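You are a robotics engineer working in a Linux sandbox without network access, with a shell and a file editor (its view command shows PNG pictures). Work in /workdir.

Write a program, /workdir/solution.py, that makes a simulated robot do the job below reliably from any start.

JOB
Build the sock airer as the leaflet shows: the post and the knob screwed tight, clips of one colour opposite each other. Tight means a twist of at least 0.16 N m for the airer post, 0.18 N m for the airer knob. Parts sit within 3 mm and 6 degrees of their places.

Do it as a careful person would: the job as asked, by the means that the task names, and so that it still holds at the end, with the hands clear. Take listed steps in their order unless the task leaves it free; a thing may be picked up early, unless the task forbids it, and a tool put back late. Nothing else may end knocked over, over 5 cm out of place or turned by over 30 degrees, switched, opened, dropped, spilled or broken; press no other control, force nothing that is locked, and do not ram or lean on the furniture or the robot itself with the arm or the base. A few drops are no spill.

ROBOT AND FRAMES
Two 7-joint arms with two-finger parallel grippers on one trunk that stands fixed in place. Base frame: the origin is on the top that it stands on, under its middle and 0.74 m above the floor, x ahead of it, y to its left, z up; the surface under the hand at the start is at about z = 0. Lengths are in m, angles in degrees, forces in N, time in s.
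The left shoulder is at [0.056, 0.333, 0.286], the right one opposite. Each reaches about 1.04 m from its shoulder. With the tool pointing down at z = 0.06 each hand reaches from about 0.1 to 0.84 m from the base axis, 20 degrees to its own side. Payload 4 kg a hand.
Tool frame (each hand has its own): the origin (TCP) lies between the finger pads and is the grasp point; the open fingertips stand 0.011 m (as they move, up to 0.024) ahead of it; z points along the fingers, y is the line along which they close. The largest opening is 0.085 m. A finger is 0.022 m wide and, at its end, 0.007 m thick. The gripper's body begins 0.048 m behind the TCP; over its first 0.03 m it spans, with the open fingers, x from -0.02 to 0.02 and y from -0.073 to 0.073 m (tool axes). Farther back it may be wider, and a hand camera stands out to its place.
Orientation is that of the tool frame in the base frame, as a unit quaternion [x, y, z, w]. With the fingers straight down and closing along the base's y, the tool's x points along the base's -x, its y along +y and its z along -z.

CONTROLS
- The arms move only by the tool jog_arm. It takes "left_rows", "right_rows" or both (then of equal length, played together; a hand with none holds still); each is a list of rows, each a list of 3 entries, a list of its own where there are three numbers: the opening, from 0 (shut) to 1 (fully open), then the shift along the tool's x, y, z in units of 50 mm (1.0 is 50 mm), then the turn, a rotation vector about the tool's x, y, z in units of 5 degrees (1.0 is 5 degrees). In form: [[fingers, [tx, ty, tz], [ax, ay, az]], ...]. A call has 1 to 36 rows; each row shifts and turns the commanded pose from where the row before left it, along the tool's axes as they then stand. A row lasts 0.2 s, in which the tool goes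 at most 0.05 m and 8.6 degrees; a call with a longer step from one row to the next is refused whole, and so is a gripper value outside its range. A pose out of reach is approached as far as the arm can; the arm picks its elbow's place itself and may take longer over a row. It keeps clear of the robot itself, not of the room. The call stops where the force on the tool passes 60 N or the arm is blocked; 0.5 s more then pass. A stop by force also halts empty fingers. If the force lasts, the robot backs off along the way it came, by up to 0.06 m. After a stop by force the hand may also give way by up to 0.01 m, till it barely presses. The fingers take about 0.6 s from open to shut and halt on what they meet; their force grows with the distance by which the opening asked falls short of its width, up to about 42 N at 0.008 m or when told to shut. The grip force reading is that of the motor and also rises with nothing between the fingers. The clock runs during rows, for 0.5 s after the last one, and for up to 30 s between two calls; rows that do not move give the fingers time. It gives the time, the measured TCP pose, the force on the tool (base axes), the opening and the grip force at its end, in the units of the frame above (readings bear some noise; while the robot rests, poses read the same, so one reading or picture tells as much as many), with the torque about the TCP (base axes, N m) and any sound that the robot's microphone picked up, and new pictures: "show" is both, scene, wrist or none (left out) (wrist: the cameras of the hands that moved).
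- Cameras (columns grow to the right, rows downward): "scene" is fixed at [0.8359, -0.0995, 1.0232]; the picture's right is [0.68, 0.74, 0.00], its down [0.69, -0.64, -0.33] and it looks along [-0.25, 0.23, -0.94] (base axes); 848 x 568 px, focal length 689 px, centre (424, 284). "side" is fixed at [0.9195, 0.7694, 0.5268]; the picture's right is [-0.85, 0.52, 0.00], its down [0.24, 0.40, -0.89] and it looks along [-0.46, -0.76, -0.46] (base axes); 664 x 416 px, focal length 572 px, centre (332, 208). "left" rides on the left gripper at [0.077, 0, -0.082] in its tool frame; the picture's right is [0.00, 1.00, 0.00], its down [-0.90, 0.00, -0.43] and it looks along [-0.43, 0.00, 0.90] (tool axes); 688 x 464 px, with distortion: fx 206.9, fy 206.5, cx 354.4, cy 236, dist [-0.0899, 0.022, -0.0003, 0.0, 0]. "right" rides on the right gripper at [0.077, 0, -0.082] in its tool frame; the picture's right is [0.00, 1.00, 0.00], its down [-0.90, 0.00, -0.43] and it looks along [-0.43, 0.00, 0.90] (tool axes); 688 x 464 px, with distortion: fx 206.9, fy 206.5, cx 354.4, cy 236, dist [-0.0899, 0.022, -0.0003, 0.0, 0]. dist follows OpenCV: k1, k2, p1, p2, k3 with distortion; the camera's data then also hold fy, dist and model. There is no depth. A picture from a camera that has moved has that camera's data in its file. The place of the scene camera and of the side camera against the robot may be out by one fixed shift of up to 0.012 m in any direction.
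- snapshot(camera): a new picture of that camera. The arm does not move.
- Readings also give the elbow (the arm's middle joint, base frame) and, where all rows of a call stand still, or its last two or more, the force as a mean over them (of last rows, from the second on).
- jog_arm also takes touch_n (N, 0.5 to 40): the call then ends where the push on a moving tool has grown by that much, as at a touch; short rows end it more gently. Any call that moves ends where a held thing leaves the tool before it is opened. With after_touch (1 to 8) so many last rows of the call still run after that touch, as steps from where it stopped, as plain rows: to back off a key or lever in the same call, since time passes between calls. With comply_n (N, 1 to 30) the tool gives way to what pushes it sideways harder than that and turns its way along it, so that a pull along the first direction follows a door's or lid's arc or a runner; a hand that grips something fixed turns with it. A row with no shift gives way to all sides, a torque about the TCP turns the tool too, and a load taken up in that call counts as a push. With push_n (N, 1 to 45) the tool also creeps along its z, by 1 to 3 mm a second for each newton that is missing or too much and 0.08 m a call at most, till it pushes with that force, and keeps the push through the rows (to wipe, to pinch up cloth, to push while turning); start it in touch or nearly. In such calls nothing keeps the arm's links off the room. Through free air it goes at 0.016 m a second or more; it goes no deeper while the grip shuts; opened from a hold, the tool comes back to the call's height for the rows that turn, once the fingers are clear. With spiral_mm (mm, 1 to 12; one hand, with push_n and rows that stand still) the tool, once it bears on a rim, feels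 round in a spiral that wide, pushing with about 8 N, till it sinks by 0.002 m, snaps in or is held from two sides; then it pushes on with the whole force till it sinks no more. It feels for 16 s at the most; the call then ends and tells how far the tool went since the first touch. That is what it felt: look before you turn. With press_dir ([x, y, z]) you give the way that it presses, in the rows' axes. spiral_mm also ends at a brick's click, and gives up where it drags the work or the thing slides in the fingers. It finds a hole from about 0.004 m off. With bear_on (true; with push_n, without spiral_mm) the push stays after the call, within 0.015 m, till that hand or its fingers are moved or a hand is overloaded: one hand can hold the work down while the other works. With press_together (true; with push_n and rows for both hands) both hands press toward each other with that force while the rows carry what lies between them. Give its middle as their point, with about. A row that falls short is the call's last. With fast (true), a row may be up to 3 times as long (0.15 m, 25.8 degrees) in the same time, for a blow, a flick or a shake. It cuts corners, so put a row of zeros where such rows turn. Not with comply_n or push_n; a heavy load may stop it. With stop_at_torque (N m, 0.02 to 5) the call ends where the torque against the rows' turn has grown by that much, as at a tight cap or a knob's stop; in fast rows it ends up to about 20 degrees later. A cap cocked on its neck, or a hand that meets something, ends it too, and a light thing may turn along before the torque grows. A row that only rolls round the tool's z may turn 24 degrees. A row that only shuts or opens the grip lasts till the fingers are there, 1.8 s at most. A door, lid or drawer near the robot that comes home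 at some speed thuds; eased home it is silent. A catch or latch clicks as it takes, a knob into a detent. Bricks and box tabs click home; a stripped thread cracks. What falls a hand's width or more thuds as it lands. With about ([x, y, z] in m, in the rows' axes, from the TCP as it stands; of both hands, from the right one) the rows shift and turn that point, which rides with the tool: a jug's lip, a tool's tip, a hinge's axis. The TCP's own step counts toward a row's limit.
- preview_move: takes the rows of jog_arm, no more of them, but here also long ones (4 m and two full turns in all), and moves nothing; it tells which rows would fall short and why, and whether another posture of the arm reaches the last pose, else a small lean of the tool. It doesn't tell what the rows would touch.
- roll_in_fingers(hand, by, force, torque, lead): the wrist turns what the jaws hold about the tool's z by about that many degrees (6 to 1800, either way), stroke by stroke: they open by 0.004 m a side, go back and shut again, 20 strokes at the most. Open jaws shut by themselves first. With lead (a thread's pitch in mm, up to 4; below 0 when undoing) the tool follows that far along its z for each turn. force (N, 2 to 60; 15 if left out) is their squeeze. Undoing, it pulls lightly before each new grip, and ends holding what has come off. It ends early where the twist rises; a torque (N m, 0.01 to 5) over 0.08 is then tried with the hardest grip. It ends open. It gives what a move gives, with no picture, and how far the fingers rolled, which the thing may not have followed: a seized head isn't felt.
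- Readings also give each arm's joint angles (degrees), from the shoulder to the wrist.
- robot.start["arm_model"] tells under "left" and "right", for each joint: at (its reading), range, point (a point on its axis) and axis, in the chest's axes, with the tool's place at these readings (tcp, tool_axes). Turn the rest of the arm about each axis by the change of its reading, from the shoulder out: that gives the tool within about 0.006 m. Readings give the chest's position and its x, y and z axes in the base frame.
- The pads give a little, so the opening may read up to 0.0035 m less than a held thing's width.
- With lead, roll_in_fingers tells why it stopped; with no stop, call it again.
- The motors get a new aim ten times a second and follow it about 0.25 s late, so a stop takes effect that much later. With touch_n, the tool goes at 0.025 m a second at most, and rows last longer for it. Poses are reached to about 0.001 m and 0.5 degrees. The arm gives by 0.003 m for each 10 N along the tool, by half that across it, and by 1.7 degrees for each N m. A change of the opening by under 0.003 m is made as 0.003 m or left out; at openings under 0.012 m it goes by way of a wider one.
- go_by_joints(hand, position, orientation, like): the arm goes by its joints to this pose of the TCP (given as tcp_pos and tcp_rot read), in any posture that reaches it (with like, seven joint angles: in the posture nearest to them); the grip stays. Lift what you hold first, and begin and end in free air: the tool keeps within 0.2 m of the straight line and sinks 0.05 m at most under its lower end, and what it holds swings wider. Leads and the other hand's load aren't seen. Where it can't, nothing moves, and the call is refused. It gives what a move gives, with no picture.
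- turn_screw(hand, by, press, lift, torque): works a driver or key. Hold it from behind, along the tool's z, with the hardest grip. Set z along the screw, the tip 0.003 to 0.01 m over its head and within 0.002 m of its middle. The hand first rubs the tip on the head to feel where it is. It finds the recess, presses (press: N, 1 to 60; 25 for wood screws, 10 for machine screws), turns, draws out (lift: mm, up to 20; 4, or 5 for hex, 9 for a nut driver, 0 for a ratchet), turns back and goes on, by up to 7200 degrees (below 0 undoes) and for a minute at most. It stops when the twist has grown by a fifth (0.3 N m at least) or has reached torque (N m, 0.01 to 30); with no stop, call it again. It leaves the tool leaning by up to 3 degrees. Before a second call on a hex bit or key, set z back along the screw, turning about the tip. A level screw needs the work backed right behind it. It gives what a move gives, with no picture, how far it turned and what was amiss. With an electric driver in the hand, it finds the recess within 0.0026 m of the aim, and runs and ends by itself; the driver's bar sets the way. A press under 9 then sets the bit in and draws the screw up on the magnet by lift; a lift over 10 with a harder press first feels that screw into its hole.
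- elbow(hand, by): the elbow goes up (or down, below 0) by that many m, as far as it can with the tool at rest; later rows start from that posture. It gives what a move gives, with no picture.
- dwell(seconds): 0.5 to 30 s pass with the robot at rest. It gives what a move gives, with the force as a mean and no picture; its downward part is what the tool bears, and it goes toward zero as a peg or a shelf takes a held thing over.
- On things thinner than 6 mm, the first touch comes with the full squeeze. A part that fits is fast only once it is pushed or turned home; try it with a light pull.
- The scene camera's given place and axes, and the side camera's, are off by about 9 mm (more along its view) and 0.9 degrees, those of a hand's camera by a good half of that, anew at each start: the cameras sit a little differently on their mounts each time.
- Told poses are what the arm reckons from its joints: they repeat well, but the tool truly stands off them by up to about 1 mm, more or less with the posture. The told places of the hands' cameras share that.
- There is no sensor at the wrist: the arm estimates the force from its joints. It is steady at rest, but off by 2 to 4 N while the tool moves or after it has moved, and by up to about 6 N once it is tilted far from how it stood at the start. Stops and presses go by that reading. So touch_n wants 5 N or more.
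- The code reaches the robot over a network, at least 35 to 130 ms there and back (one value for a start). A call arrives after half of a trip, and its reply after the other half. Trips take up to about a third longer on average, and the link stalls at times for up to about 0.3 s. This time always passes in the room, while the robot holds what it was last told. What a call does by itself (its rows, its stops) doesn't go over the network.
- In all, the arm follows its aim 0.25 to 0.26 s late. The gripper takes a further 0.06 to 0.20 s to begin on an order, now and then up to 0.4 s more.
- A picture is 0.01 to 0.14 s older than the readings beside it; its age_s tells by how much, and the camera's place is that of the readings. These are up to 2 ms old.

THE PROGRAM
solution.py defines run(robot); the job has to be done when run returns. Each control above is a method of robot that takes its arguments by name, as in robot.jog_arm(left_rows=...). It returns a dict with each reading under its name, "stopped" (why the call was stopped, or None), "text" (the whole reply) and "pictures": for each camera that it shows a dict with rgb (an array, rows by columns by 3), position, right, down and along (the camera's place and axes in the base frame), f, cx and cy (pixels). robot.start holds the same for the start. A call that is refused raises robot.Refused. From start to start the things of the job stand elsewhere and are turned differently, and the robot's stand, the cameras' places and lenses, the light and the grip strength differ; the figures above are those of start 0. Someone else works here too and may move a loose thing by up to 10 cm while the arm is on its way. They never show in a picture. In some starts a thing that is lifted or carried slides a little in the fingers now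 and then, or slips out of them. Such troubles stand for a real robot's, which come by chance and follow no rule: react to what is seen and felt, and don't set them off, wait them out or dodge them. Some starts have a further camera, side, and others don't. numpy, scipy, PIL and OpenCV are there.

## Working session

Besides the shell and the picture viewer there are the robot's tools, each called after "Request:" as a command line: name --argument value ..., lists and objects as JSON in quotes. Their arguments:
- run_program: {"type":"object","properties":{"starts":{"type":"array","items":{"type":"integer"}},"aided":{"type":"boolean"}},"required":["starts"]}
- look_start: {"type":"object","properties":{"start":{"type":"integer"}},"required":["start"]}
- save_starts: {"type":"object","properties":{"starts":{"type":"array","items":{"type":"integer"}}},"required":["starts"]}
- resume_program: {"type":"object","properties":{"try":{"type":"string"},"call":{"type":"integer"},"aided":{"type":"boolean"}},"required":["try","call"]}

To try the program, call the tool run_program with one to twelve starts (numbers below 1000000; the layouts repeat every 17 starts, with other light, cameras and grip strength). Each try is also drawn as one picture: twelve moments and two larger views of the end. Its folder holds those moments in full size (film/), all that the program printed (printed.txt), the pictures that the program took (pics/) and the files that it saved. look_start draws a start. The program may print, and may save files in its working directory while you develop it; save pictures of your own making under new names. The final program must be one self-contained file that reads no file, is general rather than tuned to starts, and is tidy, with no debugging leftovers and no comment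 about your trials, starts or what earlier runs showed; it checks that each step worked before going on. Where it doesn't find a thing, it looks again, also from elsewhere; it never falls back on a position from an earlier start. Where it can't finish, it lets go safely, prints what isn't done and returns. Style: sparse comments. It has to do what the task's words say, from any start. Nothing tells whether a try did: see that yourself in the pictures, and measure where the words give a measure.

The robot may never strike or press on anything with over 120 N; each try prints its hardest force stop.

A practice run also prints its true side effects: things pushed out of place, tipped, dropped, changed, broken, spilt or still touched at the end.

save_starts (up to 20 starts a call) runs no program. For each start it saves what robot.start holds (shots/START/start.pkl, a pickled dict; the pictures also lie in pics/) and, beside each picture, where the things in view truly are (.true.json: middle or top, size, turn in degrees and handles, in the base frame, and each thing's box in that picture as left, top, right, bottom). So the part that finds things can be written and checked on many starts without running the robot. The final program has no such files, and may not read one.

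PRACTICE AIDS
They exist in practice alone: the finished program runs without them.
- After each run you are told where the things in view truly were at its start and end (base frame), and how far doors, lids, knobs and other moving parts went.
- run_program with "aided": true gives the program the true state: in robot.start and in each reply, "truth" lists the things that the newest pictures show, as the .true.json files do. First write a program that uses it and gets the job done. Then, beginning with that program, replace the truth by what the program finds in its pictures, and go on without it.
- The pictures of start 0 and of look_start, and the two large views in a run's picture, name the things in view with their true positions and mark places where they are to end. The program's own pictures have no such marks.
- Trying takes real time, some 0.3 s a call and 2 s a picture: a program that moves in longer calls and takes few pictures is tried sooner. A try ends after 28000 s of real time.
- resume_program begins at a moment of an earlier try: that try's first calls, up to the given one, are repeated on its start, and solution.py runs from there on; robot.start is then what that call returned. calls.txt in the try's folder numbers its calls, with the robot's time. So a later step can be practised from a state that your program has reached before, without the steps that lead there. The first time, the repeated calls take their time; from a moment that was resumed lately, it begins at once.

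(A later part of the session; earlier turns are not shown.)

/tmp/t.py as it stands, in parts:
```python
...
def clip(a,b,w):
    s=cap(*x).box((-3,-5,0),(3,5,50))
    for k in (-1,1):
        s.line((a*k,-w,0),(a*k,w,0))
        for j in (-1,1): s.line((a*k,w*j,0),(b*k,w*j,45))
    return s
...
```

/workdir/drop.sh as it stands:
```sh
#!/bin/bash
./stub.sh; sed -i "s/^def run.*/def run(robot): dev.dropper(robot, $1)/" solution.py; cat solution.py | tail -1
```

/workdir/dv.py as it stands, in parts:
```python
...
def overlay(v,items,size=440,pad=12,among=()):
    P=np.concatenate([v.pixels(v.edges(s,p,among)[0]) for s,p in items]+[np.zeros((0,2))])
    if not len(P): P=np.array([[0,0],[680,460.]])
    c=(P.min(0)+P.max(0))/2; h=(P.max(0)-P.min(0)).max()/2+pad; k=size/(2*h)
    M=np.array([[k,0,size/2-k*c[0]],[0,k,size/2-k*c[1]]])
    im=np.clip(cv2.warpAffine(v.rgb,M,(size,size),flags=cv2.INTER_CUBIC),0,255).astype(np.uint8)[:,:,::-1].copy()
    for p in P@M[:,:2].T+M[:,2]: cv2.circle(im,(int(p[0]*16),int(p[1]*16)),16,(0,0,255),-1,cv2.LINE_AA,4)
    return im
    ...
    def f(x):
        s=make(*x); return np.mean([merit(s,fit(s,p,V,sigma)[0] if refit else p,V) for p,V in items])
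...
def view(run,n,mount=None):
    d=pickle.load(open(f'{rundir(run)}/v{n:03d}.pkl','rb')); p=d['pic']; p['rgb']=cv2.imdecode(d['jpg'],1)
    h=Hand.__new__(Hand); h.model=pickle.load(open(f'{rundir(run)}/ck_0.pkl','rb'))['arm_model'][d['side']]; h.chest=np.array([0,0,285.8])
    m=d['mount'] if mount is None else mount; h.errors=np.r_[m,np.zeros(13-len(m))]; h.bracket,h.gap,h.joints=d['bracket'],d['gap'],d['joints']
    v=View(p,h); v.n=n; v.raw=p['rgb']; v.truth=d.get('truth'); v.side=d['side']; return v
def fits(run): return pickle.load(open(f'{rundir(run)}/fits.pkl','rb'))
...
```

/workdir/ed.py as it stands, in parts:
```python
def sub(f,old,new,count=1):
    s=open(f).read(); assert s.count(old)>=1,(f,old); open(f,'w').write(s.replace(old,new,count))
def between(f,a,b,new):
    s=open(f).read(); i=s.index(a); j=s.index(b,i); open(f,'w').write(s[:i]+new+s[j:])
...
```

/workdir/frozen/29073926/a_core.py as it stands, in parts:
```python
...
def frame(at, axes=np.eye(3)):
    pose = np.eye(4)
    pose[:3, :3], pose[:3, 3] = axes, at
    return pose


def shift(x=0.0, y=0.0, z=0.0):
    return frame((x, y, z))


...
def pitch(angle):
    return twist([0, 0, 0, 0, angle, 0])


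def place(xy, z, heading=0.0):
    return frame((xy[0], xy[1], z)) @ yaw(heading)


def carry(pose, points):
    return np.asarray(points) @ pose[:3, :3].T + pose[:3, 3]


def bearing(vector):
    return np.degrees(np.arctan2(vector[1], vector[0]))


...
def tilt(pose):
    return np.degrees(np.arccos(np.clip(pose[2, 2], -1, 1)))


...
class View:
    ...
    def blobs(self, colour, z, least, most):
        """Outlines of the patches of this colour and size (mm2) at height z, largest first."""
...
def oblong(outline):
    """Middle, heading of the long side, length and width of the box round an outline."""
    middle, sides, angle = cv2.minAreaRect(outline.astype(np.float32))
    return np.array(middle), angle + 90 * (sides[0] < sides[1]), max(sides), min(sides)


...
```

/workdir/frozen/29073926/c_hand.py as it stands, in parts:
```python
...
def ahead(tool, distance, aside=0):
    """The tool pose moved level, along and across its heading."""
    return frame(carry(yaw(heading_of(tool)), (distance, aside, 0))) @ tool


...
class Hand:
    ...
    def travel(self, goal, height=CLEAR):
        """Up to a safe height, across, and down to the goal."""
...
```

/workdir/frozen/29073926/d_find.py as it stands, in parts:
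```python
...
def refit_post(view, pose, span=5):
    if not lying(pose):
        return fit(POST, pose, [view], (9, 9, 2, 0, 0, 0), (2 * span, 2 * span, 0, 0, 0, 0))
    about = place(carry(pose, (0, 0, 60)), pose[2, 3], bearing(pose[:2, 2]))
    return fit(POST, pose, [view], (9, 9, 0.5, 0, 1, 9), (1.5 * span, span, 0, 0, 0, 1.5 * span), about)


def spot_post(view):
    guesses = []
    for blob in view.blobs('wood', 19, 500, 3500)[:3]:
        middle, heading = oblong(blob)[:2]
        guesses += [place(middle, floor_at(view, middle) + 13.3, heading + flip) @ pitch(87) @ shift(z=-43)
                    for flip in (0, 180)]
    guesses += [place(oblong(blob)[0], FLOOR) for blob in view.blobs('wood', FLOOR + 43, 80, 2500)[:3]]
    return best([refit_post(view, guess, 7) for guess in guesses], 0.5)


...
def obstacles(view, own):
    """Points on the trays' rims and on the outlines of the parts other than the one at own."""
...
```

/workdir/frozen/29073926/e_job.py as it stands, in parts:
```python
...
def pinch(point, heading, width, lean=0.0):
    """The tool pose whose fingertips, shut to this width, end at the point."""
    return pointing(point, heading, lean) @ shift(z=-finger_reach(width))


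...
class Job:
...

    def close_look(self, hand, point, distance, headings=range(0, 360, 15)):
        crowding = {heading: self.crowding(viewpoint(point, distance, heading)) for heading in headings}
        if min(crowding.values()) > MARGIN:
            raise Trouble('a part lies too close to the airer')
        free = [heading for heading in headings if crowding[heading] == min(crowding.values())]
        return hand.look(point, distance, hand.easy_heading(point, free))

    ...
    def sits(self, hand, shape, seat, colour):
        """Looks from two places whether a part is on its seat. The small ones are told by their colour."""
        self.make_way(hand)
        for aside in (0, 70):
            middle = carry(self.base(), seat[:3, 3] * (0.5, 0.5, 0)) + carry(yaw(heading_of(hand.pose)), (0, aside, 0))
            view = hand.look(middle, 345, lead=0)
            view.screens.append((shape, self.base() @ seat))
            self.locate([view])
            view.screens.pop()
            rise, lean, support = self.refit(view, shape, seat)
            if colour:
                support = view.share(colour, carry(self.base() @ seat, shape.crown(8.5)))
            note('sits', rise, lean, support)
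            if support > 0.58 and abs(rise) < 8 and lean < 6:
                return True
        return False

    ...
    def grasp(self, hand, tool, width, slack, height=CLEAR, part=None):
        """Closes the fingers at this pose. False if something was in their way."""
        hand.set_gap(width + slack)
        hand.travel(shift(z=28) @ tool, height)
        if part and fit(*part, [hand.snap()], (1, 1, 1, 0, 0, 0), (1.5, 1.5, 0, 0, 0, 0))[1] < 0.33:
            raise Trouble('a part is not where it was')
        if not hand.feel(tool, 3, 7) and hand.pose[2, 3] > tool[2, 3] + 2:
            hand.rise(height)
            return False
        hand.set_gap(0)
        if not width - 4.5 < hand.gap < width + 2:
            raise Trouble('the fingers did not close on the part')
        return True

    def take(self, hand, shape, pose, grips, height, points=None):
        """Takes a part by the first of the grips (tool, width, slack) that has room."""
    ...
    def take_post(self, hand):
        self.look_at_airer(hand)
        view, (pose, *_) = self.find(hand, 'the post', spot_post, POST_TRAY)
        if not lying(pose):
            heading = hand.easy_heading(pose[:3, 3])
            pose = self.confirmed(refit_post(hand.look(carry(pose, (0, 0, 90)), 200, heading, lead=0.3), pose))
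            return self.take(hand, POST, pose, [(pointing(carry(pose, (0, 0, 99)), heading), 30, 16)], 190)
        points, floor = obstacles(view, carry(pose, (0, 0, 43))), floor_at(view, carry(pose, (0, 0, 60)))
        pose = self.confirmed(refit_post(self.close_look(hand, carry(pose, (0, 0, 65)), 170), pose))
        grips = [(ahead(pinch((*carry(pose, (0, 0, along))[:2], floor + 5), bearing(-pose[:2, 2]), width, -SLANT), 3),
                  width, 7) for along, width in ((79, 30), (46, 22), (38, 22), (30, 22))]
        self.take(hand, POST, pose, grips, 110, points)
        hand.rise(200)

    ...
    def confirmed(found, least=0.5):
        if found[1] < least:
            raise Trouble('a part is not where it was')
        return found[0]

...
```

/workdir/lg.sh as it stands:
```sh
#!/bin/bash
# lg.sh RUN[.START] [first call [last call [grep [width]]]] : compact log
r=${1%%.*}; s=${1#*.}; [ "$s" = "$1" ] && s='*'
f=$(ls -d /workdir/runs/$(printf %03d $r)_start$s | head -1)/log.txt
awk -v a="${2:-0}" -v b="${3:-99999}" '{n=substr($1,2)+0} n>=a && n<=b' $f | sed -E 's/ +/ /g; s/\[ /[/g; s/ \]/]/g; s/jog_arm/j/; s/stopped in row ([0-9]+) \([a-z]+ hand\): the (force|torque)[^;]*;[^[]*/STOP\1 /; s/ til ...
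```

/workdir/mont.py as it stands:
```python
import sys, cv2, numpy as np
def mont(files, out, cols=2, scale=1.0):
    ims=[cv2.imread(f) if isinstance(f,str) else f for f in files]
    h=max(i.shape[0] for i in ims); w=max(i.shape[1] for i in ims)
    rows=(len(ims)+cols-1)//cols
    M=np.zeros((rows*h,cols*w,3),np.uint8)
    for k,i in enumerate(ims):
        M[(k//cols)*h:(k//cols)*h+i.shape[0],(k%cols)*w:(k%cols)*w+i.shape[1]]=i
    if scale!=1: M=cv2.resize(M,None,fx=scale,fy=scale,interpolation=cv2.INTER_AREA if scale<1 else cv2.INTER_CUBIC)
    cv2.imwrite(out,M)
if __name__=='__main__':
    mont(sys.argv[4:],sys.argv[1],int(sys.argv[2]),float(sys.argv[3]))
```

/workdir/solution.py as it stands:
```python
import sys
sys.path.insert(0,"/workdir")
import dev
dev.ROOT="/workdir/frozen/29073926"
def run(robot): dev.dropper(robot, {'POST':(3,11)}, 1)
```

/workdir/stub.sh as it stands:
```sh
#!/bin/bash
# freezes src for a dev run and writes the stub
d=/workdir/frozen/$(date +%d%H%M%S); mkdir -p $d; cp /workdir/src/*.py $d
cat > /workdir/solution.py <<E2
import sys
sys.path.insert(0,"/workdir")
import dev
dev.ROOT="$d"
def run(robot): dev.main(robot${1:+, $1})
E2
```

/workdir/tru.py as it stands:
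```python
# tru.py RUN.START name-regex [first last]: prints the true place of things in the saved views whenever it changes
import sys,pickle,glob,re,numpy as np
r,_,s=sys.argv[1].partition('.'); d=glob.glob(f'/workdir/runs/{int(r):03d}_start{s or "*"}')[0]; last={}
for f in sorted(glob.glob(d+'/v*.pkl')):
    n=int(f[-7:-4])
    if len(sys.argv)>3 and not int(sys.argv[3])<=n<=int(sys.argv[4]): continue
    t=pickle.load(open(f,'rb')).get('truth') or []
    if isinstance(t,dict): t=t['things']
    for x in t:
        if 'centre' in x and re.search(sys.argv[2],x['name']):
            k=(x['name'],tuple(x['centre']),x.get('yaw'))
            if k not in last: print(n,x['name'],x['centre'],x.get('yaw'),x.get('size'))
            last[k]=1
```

```bash
cd /workdir && ./lg.sh 41.146 76 112 'fit|NOTE' 150 | head -40; cat dv.py | head -40
```

```text
[79 t125 p15] fit FOOT [15] 0.96 [508.28 31.94 -0.2] hd 0.00 d [0.77 0.16 -0.2 0. 0. 0.]
[79 t125 p15] fit POST [15] 0.54 [508.03 31.84 32.62] tilt 0.82 hd 0.00 d [-0.25 -0.1 -0.38 -0.8 -0.2 0.]
[79 t125 p15] NOTE sits -0.38 0.82 0.54
[82 t128 p16] fit FOOT [16] 0.90 [508.63 31.96 -0.12] hd 0.00 d [0.35 0.02 -0.12 0. 0. 0.]
[82 t128 p16] fit POST [16] 0.10 [508.66 32.61 32.89] tilt 1.44 hd -0.01 d [0.03 0.65 -0.11 -1.43 0.17 -0.]
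[82 t128 p16] NOTE sits -0.11 1.44 0.10
[86 t131 p17] fit FOOT [17] 0.84 [508.43 31.8 -0.42] hd 0.00 d [-0.2 -0.16 -0.42 0. 0. 0.]
[102 t152 p22] fit POST [22] 0.64 [498.67 61.01 11.35] tilt 87.28 hd 101.41 d [-0.42 -4.42 -2.28 -10.84 0.28 0.57]
[102 t152 p22] fit POST [22] 0.51 [485.91 144.92 11.09] tilt 87.04 hd -84.45 d [0.18 -8.34 4.26 -5.5 0.04 0.29]
[102 t152 p22] fit POST [22] 0.51 [490.07 72.27 3.76] hd 0.00 d [-7.18 -13.73 -0.24 0. 0. 0.]
[106 t157 p23] fit POST [23] 0.41 [496.76 51.86 11.24] tilt 87.17 hd 98.66 d [-0.29 3.61 -8.62 2.78 -0.11 -0.13]
[106 t157 p23] NOTE TROUBLE a part is not where it was
import sys,pickle,glob,json,time
for _f in sorted(glob.glob('/workdir/src/[a-z]_*.py')): exec(compile(open(_f).read(),_f,'exec'))
from mont import mont
CROSS=cross_of(ARM_SEATS)
np.set_printoptions(precision=2,suppress=True,linewidth=200)
def snap(run,name,cam,mount=np.zeros(6)):
    r=pickle.load(open(f'/workdir/runs/{run}/snap_{name}.pkl','rb'))
    tool=frame(1000*np.array(r[cam+'_tcp_pos']),Rotation.from_quat(r[cam+'_tcp_rot']).as_matrix())
    return View(r['pictures'][cam],inv(tool)@camera_pose(r['pictures'][cam]),1000*r[cam+'_width'],mount)
def overlay(v,items,size=440,pad=12,among=()):
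    P=np.concatenate([v.pixels(v.edges(s,p,among)[0]) for s,p in items]+[np.zeros((0,2))])
    if not len(P): P=np.array([[0,0],[680,460.]])
    c=(P.min(0)+P.max(0))/2; h=(P.max(0)-P.min(0)).max()/2+pad; k=size/(2*h)
    M=np.array([[k,0,size/2-k*c[0]],[0,k,size/2-k*c[1]]])
    im=np.clip(cv2.warpAffine(v.rgb,M,(size,size),flags=cv2.INTER_CUBIC),0,255).astype(np.uint8)[:,:,::-1].copy()
    for p in P@M[:,:2].T+M[:,2]: cv2.circle(im,(int(p[0]*16),int(p[1]*16)),16,(0,0,255),-1,cv2.LINE_AA,4)
    return im
def merit(shape,pose,V,among=()):
    t=n=0
    for v in V:
        P,N=v.edges(shape,pose,among)
        if not len(P): continue
        f,w,_=v.trace(P,N,1.5); m=((v.pixels(P)-f)*N).sum(1); t+=(w*np.exp(-(m/.5)**2)).sum(); n+=len(P)
    return t/n
def tune(make,x,items,sigma,steps=(1,.5,.25,.12)):
    x=np.array(x,float); items=[list(i) for i in items]
    def f(x):
        s=make(*x); return np.mean([merit(s,fit(s,p,V,sigma)[0] if refit else p,V) for p,V in items])
    for st in steps:
        for rep in range(2):
            for i in items: i[0]=fit(make(*x),i[0],i[1],sigma)[0]
            refit=False; b=f(x)
            for k in range(len(x)):
                for d in(st,-st):
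                    for _ in range(3):
                        y=x.copy(); y[k]+=d; c=f(y)
                        if c>b: x,b=y,c
                        else: break
        print(st,x,round(b,3))
    return x,[i[0] for i in items]
```

```bash
cd /workdir && python3 dv.py 41.146 22 23 -22 -23 && python3 tru.py 41.146 'post|foot|tray|rack' | tail -8
```

```text
1 airer foot [0.508, 0.032, 0.021] -63.0 [0.128, 0.128, 0.042]
1 airer post [0.494, -0.264, 0.019] 93.0 [0.03, 0.03, 0.144]
1 airer arm tray [0.531, 0.316, 0.037] 96.0 [0.228, 0.268, 0.074]
1 airer post tray [0.541, -0.232, 0.009] 93.0 [0.228, 0.268, 0.017]
13 airer post [0.64, -0.08, 0.181] -37.0 [0.03, 0.03, 0.144]
14 airer post [0.479, -0.139, 0.181] -36.0 [0.03, 0.03, 0.144]
15 airer post [0.486, 0.12, 0.018] 49.0 [0.03, 0.03, 0.144]
```

View /workdir/view/a.png

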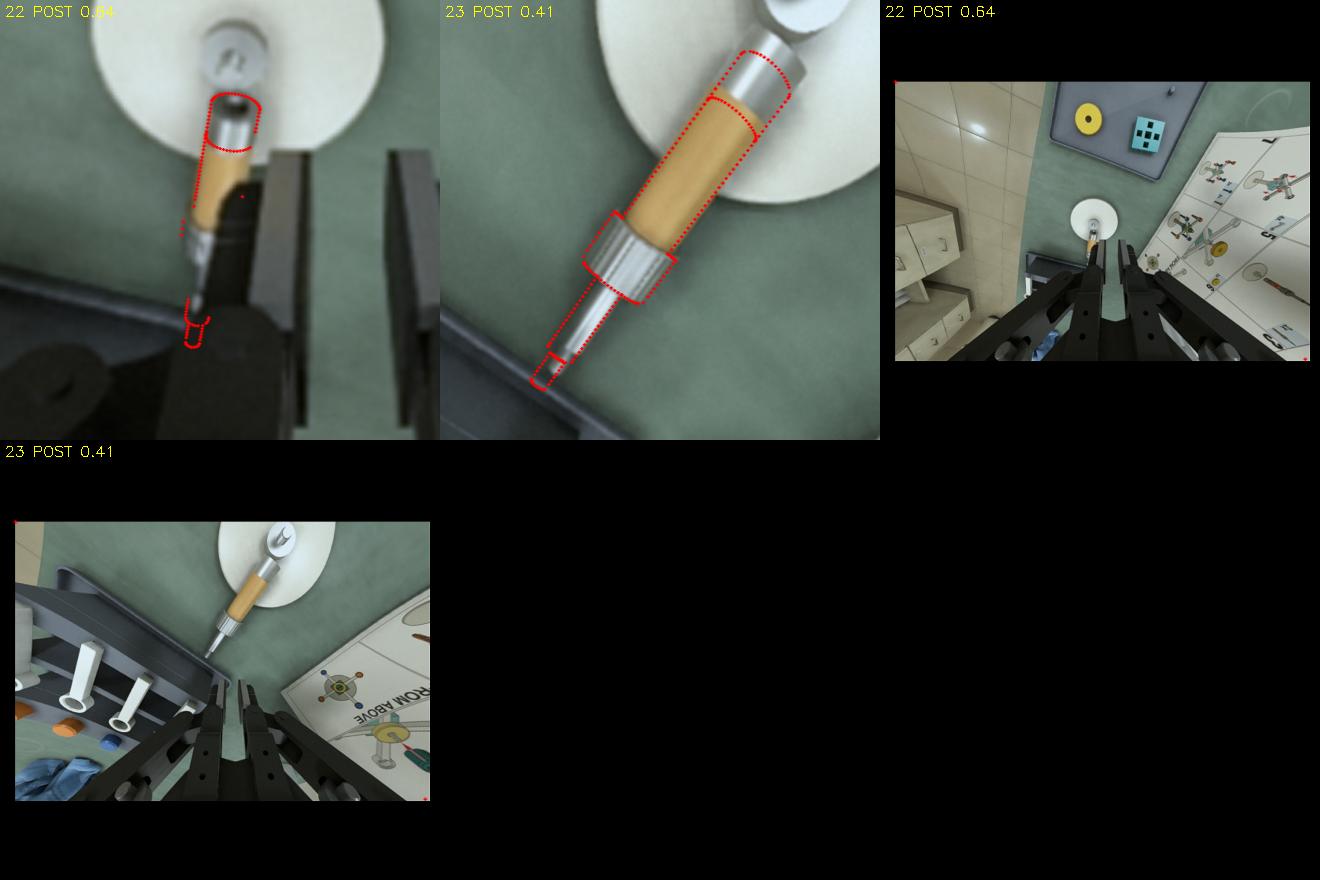

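```bash
cd /workdir && for r in 35.34 36.36 37.105 40.117 34.36 40.123; do echo "== $r"; ./lg.sh $r 0 9999 'left the|TROUBLE' 200 | head -4; done; for r in 36.36 37.105 40.117; do python3 tru.py $r 'airer post$' | head -8; done
```

```text
== 35.34
[51 t66 p12] j r 5 [543. -308.8 57.] F [-1.8, 0.4, 0.7] Tz -0.19 w 0.00 q [42 54 67 115 -79 53 -103] stopped in row 5 (right hand): the held thing left the tool; the commanded pose is now the measured
[51 t66 p12] NOTE TROUBLE the part has left the right hand
== 36.36
[52 t68 p12] j r 5 [487.5 -295.4 199.6] F [-0.5, -0.3, -1.3] Tz 0.07 w 0.00 q [25 31 46 96 -35 75 -38] stopped in row 5 (right hand): the held thing left the tool; the commanded pose is now the measur
[52 t68 p12] NOTE TROUBLE the part has left the right hand
[562 t1001 p102] j r 4 [465. -14.8 201.6] F [0.9, 1.1, 2.0] Tz 0.10 w 20.50 q [30 33 -13 81 8 66 61] stopped in row 2 (right hand): the held thing left the tool; the commanded pose is now the measured
[562 t1001 p102] NOTE TROUBLE the right hand was stopped: stopped in row 2 (right hand): the held thing left the tool; the commanded pose is now the measured one
== 37.105
[52 t70 p12] j r 5 [459.1 -393.1 200.3] F [-0.4, -0.5, -1.4] Tz -0.25 w 0.00 q [11 32 36 90 -19 79 5] stopped in row 5 (right hand): the held thing left the tool; the commanded pose is now the measure
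[52 t70 p12] NOTE TROUBLE the part has left the right hand
== 40.117
[51 t68 p12] j r 5 [484.1 -192.1 59.2] F [-1.0, -0.2, 0.8] Tz -0.15 w 0.00 q [39 48 30 91 -16 60 38] stopped in row 5 (right hand): the held thing left the tool; the commanded pose is now the measured
[51 t68 p12] NOTE TROUBLE the part has left the right hand
== 34.36
[330 t580 p65] j r 5 [461.6 -12.8 215.9] F [-0.6, 0.1, -0.7] Tz -0.05 w 16.50 q [36 32 -4 80 2 69 12] stopped in row 5 (right hand): the held thing left the tool; the commanded pose is now the measure
[330 t580 p65] NOTE TROUBLE the part has left the right hand
[354 t606 p71] NOTE TROUBLE the lock disc is nowhere to be seen
[375 t628 p77] NOTE TROUBLE the lock disc is nowhere to be seen
== 40.123
[569 t1051 p107] j l 13 [524.3 80.7 308.1] F [1.0, -0.6, -0.7] Tz 0.03 w 0.00 q [16 33 -24 64 13 86 6] stopped in row 9 (left hand): the held thing left the tool; the commanded pose is now the measure
[569 t1051 p107] NOTE TROUBLE the part has left the left hand
[601 t1101 p115] NOTE TROUBLE the left hand was stopped: STOP4 
[633 t1150 p123] NOTE TROUBLE the left hand was stopped: STOP2 
1 airer post [0.485, -0.284, 0.019] 110.0 [0.03, 0.03, 0.144]
13 airer post [0.483, -0.305, 0.019] 29.0 [0.03, 0.03, 0.144]
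19 airer post [0.592, -0.123, 0.178] -83.0 [0.03, 0.03, 0.144]
20 airer post [0.433, -0.182, 0.178] -83.0 [0.03, 0.03, 0.144]
21 airer post [0.457, 0.003, 0.129] -83.0 [0.03, 0.03, 0.144]
22 airer post [0.462, -0.013, 0.119] -83.0 [0.03, 0.03, 0.144]
23 airer post [0.461, -0.013, 0.105] -82.0 [0.03, 0.03, 0.144]
26 airer post [0.461, -0.013, 0.1] -73.0 [0.03, 0.03, 0.144]
1 airer post [0.48, -0.404, 0.019] 156.0 [0.03, 0.03, 0.144]
13 airer post [0.456, -0.411, 0.019] -95.0 [0.03, 0.03, 0.144]
19 airer post [0.601, -0.127, 0.178] 53.0 [0.03, 0.03, 0.144]
20 airer post [0.44, -0.184, 0.179] 53.0 [0.03, 0.03, 0.144]
21 airer post [0.464, 0.001, 0.13] 53.0 [0.03, 0.03, 0.144]
22 airer post [0.469, -0.015, 0.12] 53.0 [0.03, 0.03, 0.144]
23 airer post [0.469, -0.014, 0.105] 53.0 [0.03, 0.03, 0.144]
26 airer post [0.469, -0.014, 0.1] 69.0 [0.03, 0.03, 0.144]
1 airer post [0.475, -0.2, 0.019] -136.0 [0.03, 0.03, 0.144]
13 airer post [0.459, -0.189, 0.019] 145.0 [0.03, 0.03, 0.144]
19 airer post [0.574, 0.006, 0.177] -135.0 [0.03, 0.03, 0.144]
20 airer post [0.412, -0.053, 0.18] -135.0 [0.03, 0.03, 0.144]
21 airer post [0.435, 0.133, 0.131] -135.0 [0.03, 0.03, 0.144]
22 airer post [0.442, 0.116, 0.12] -135.0 [0.03, 0.03, 0.144]
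23 airer post [0.441, 0.117, 0.105] -135.0 [0.03, 0.03, 0.144]
26 airer post [0.441, 0.117, 0.1] -120.0 [0.03, 0.03, 0.144]
```

```bash
cd /workdir && for s in 136 137 138 139 140 141 142 143 144 145 146 147; do echo "== $s $(./lg.sh 41.$s 0 9999 'TROUBLE' 200 | sed 's/.*TROUBLE //' | cut -c1-22 | uniq -c | tr -s ' ' | tr '\n' ';')"; done
```

```text
== 136  2 the part has left the ; 1 the right hand does no; 8 a part is not where it; 1 the post is nowhere to;
== 137 
== 138  2 the part has left the ;
== 139  2 the part has left the ;
== 140  1 the part has left the ;
== 141  2 the part has left the ;
== 142  2 the part has left the ; 2 a part is not where it; 1 the part has left the ; 3 a part is not where it; 1 the post is nowhere to; 3 a part is not where it;
== 143  2 the part has left the ;
== 144  1 the part has left the ;
== 145 
== 146  1 the part has left the ; 8 a part is not where it;
== 147  2 the part has left the ;
```

```bash
cd /workdir && sed -n 40,100p dv.py; cat ed.py; for s in 136 142; do ./lg.sh 41.$s 0 9999 'fit POST|NOTE T' 110 | grep -B3 'not where' | grep POST | tail -3;  python3 tru.py 41.$s 'airer post$' | tail -2; done; ls runs/041_start138 | tail -3
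```

```text
    return x,[i[0] for i in items]
def rundir(n):
    r,_,s=str(n).partition('.'); return glob.glob(f'/workdir/runs/{int(r):03d}_start{s or "*"}')[0]
def view(run,n,mount=None):
    d=pickle.load(open(f'{rundir(run)}/v{n:03d}.pkl','rb')); p=d['pic']; p['rgb']=cv2.imdecode(d['jpg'],1)
    h=Hand.__new__(Hand); h.model=pickle.load(open(f'{rundir(run)}/ck_0.pkl','rb'))['arm_model'][d['side']]; h.chest=np.array([0,0,285.8])
    m=d['mount'] if mount is None else mount; h.errors=np.r_[m,np.zeros(13-len(m))]; h.bracket,h.gap,h.joints=d['bracket'],d['gap'],d['joints']
    v=View(p,h); v.n=n; v.raw=p['rgb']; v.truth=d.get('truth'); v.side=d['side']; return v
def fits(run): return pickle.load(open(f'{rundir(run)}/fits.pkl','rb'))
def show(run,ns,cols=3,size=440,out='view/a.png',pad=25):
    F=fits(run); ims=[]
    for n in ns:
        v=view(run,abs(n)); L={}
        for name,vs,p,s,_ in F:
            if abs(n) in vs and (name not in L or s>=L[name][1]-.06): L[name]=(p,s)
        im=overlay(v,[(globals()[k],p) for k,(p,s) in L.items()] if n>0 else [],size,pad)
        cv2.putText(im,f'{abs(n)} '+' '.join(f'{k} {s:.2f}' for k,(p,s) in L.items()),(4,16),0,.5,(0,255,255),1); ims.append(im)
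    mont(ims,out,cols)
if __name__=='__main__': show(sys.argv[1],[int(a) for a in sys.argv[2:]])
def sub(f,old,new,count=1):
    s=open(f).read(); assert s.count(old)>=1,(f,old); open(f,'w').write(s.replace(old,new,count))
def between(f,a,b,new):
    s=open(f).read(); i=s.index(a); j=s.index(b,i); open(f,'w').write(s[:i]+new+s[j:])
A,B,C,D,E=['src/'+n+'.py' for n in('a_core','b_parts','c_hand','d_find','e_job')]
[403 t535 p97] fit POST [97] 0.44 [451.28 188.93 11.15] tilt 87.11 hd -67.91 d [-0.37 -5.56 -5.14 -5.06 0.11 0
[403 t535 p97] fit POST [97] 0.44 [471.21 133.72 4.22] hd 0.00 d [-2.44 2.35 0.22 0. 0. 0.]
[407 t540 p98] fit POST [98] 0.41 [481.36 98.53 11.61] tilt 87.62 hd 109.88 d [-0.92 1.52 -5.08 -3.48 0.7 0.19
24 airer post [0.462, 0.159, 0.053] -111.0 [0.03, 0.03, 0.144]
32 airer post [0.462, 0.159, 0.053] -113.0 [0.03, 0.03, 0.144]
[471 t601 p117] fit POST [117] 0.54 [447.32 173.35 11.14] tilt 87.02 hd -63.06 d [-0.01 -1.71 1.61 1.66 0.02 -
[471 t601 p117] fit POST [117] 0.12 [469.9 126.16 4.18] hd 0.00 d [-5.45 -14.89 0.18 0. 0. 0.]
[475 t606 p118] fit POST [118] 0.47 [485.66 95.37 10.6] tilt 86.59 hd 112.36 d [0.14 0.54 -4.87 4.75 -0.33 -0.
53 airer post [0.466, 0.169, 0.053] -151.0 [0.03, 0.03, 0.144]
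62 airer post [0.461, 0.167, 0.052] -138.0 [0.03, 0.03, 0.144]
v019.pkl
v020.pkl
v021.pkl
```

```bash
cd /workdir && cp -r src src_v7 && python3 - <<'E'
from ed import *
sub(D,'''def spot_post(view):''','''def refit_askew(views, pose):
    """A post that has fallen may rest with one end on a rim or on another part."""
    wood, found = carry(pose, (0, 0, 43)), []
    sight = views[-1].pose[:3, 3] - wood
    for rise, slope, flip in itertools.product((4, 16, 28), range(-30, 46, 15), (0, 180)):
        about = frame(wood + rise * sight / sight[2]) @ yaw(bearing(pose[:2, 2]) + flip)
        guess = about @ pitch(90 - slope) @ shift(z=-43)
        found.append(fit(POST, guess, views, (9, 9, 9, 0, 9, 9), (9, 6, 6, 0, 8, 8), about))
    return max(found, key=lambda item: item[1])


def spot_post(view):''')
E
cat > t_askew.py <<'E'
from dv import *
import time
ims=[]
for run,a,b in (('41.146',22,23),('41.136',97,98),('41.142',117,118)):
    V=[view(run,a),view(run,b)]
    pose=[f for f in fits(run) if f[1]==[b]][0][4]
    for vs in (V,V[1:]):
        t=time.time(); p,s=refit_askew(vs,pose)
        print(run,len(vs),round(s,2),carry(p,(0,0,72)),round(tilt(p),1),round(time.time()-t,1),[x['centre'] for x in V[1].truth if x['name']=='airer post' and 'centre' in x])
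        ims.append(overlay(V[1],[(POST,p)],300,20))
mont(ims,'view/a.png',6)
E
python3 t_askew.py
```

```text
41.146 2 0.64 [487.19 120.9   17.68] 100.7 18.1 [[0.486, 0.12, 0.018]]
41.146 1 0.57 [486.93 120.92  17.72] 101.2 9.7 [[0.486, 0.12, 0.018]]
41.136 2 0.58 [455.63 178.2   55.59] 72.8 15.4 [[0.462, 0.159, 0.053]]
41.136 1 0.53 [455.82 179.23  59.49] 70.9 8.3 [[0.462, 0.159, 0.053]]
41.142 2 0.77 [461.36 167.62  50.61] 68.0 17.9 [[0.461, 0.167, 0.052]]
41.142 1 0.82 [461.34 167.65  50.94] 67.9 8.7 [[0.461, 0.167, 0.052]]
```

View /workdir/view/a.png

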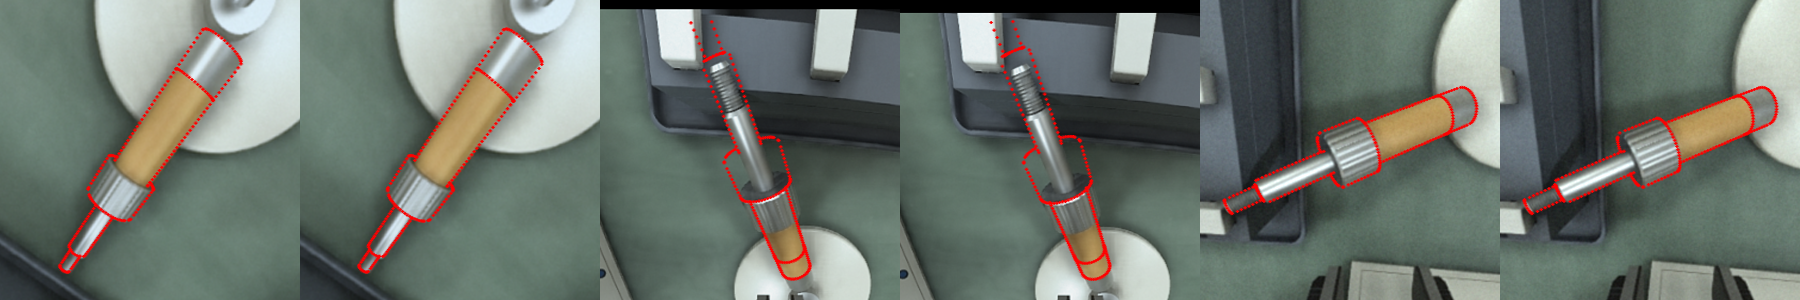

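```bash
cd /workdir && python3 - <<'E'
from ed import *
between(D,'def refit_askew','def spot_post','''def refit_askew(views, heading):
    """A post that has fallen may rest with one end on a rim or on another part."""
    found = [(None, 0)]
    for z, slope, flip in itertools.product((17, 30, 43), range(-30, 46, 15), (0, 180)):
        for blob in views[-1].blobs('wood', z, 300, 3500)[:1]:
            about = place(oblong(blob)[0], z, heading + flip)
            found.append(fit(POST, about @ pitch(90 - slope) @ shift(z=-43), views, (9, 9, 9, 0, 9, 9), (9, 4, 7, 0, 8, 8), about))
    return max(found, key=lambda item: item[1])


''')
E
sed -i 's/refit_askew(vs,pose)/refit_askew(vs,bearing(pose[:2,2]))/' t_askew.py; python3 t_askew.py
```

```text
41.146 2 0.63 [487.17 119.25  13.2 ] 104.8 18.4 [[0.486, 0.12, 0.018]]
41.146 1 0.57 [486.94 120.91  17.68] 101.2 10.4 [[0.486, 0.12, 0.018]]
41.136 2 0.81 [461.88 160.63  52.56] 68.2 15.7 [[0.462, 0.159, 0.053]]
41.136 1 0.7 [461.84 159.54  49.86] 69.0 8.3 [[0.462, 0.159, 0.053]]
41.142 2 0.77 [461.36 167.63  50.64] 68.0 17.4 [[0.461, 0.167, 0.052]]
41.142 1 0.81 [461.34 167.66  50.97] 67.9 9.7 [[0.461, 0.167, 0.052]]
```

```bash
cd /workdir && python3 - <<'E'
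from ed import *
sub(D,"range(-30, 46, 15), (0, 180)","range(-15, 46, 15), (0, 180)")
between(E,"        points, floor = obstacles(view, carry(pose, (0, 0, 43)))","        self.take(hand, POST, pose, grips, 110, points)",
'''        points, middle, heading = obstacles(view, carry(pose, (0, 0, 43))), carry(pose, (0, 0, 65)), bearing(pose[:2, 2])
        view = self.close_look(hand, middle, 170)
        found = refit_post(view, pose)
        if found[1] < 0.6:
            found = refit_askew([self.close_look(hand, middle + carry(yaw(heading), (0, 50, 0)), 190), view], heading)
        pose = self.confirmed(found)
        lean = np.clip(87 - tilt(pose) - SLANT, -30, 0)
        grips = [(ahead(pinch(carry(pose, (0, 0, along)) - (0, 0, depth), bearing(-pose[:2, 2]), width, lean), 3), width, 7)
                 for along, depth, width in ((79, 10, 30), (46, 8.4, 22), (38, 8, 22), (30, 7.6, 22))]
''')
sub(E,'''    def close_look(self, hand, point, distance, headings=range(0, 360, 15)):
''','''    def close_look(self, hand, point, distance, headings=range(0, 360, 15)):
        if point[1] > 0:  # on this side the fingers have to stay above the rack
            distance = max(distance, RACK + 130 - point[2])
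''')
sub(E,"hand.travel(shift(z=28) @ tool, height)","hand.travel(shift(z=max(28, RACK + 40 - (tool @ hand.bracket)[2, 3])) @ tool, height)")
sub(E,'''        for aside in (0, 70):
            middle''','''        for aside in (70, -70) if shape is POST else (0, 70):  # from straight above, the bare foot looks like the post
            middle''')
E
grep -h 'fit POST' runs/04[0]_start*/log.txt | awk '$0~/tilt +8[67]/' | awk '{print $7}' | sort -n | awk '{a[NR]=$1}END{print NR,a[1],a[int(NR/4)],a[int(NR/2)],a[NR]}'; for s in 115 116 117 118 119 120 121 122 123 126 127 128; do ./lg.sh 40.$s 30 50 'fit POST' 60 | tail -2 | head -1; done
```

```text
60 0.30 0.45 0.62 0.89
[41 t54 p11] fit POST [11] 0.20 [576.45 -435.59 4.09] hd 0.0
[42 t52 p11] fit POST [11] 0.87 [551.89 -416.65 15.15] tilt 
[42 t53 p11] fit POST [11] 0.79 [423.23 -248.8 15.76] tilt 8
[42 t56 p11] fit POST [11] 0.78 [543.84 -237.57 16.32] tilt 
[41 t54 p11] fit POST [11] 0.29 [535.04 -306.25 4.34] hd 0.0
[42 t56 p11] fit POST [11] 0.76 [518.93 -375.16 15.81] tilt 
[41 t51 p11] fit POST [11] 0.62 [460.4 -216.13 16.41] tilt 8
[42 t53 p11] fit POST [11] 0.70 [413.94 -373.69 16.83] tilt 
[42 t52 p11] fit POST [11] 0.71 [612.09 -311.6 16.62] tilt 8
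[44 t57 p12] fit POST [12] 0.77 [448.08 -325.41 1.68] hd 0.0
[42 t56 p11] fit POST [11] 0.65 [539.39 -288.38 14.55] tilt 
[42 t56 p11] fit POST [11] 0.76 [568.43 -363.79 16.57] tilt 
```

```bash
cd /workdir && ./drop.sh "{'POST':(2,10),'HUB':(1,5),'DISC':(1,5),'KNOB':(1,7)}, 11"
```

```text
def run(robot): dev.dropper(robot, {'POST':(2,10),'HUB':(1,5),'DISC':(1,5),'KNOB':(1,7)}, 11)
```

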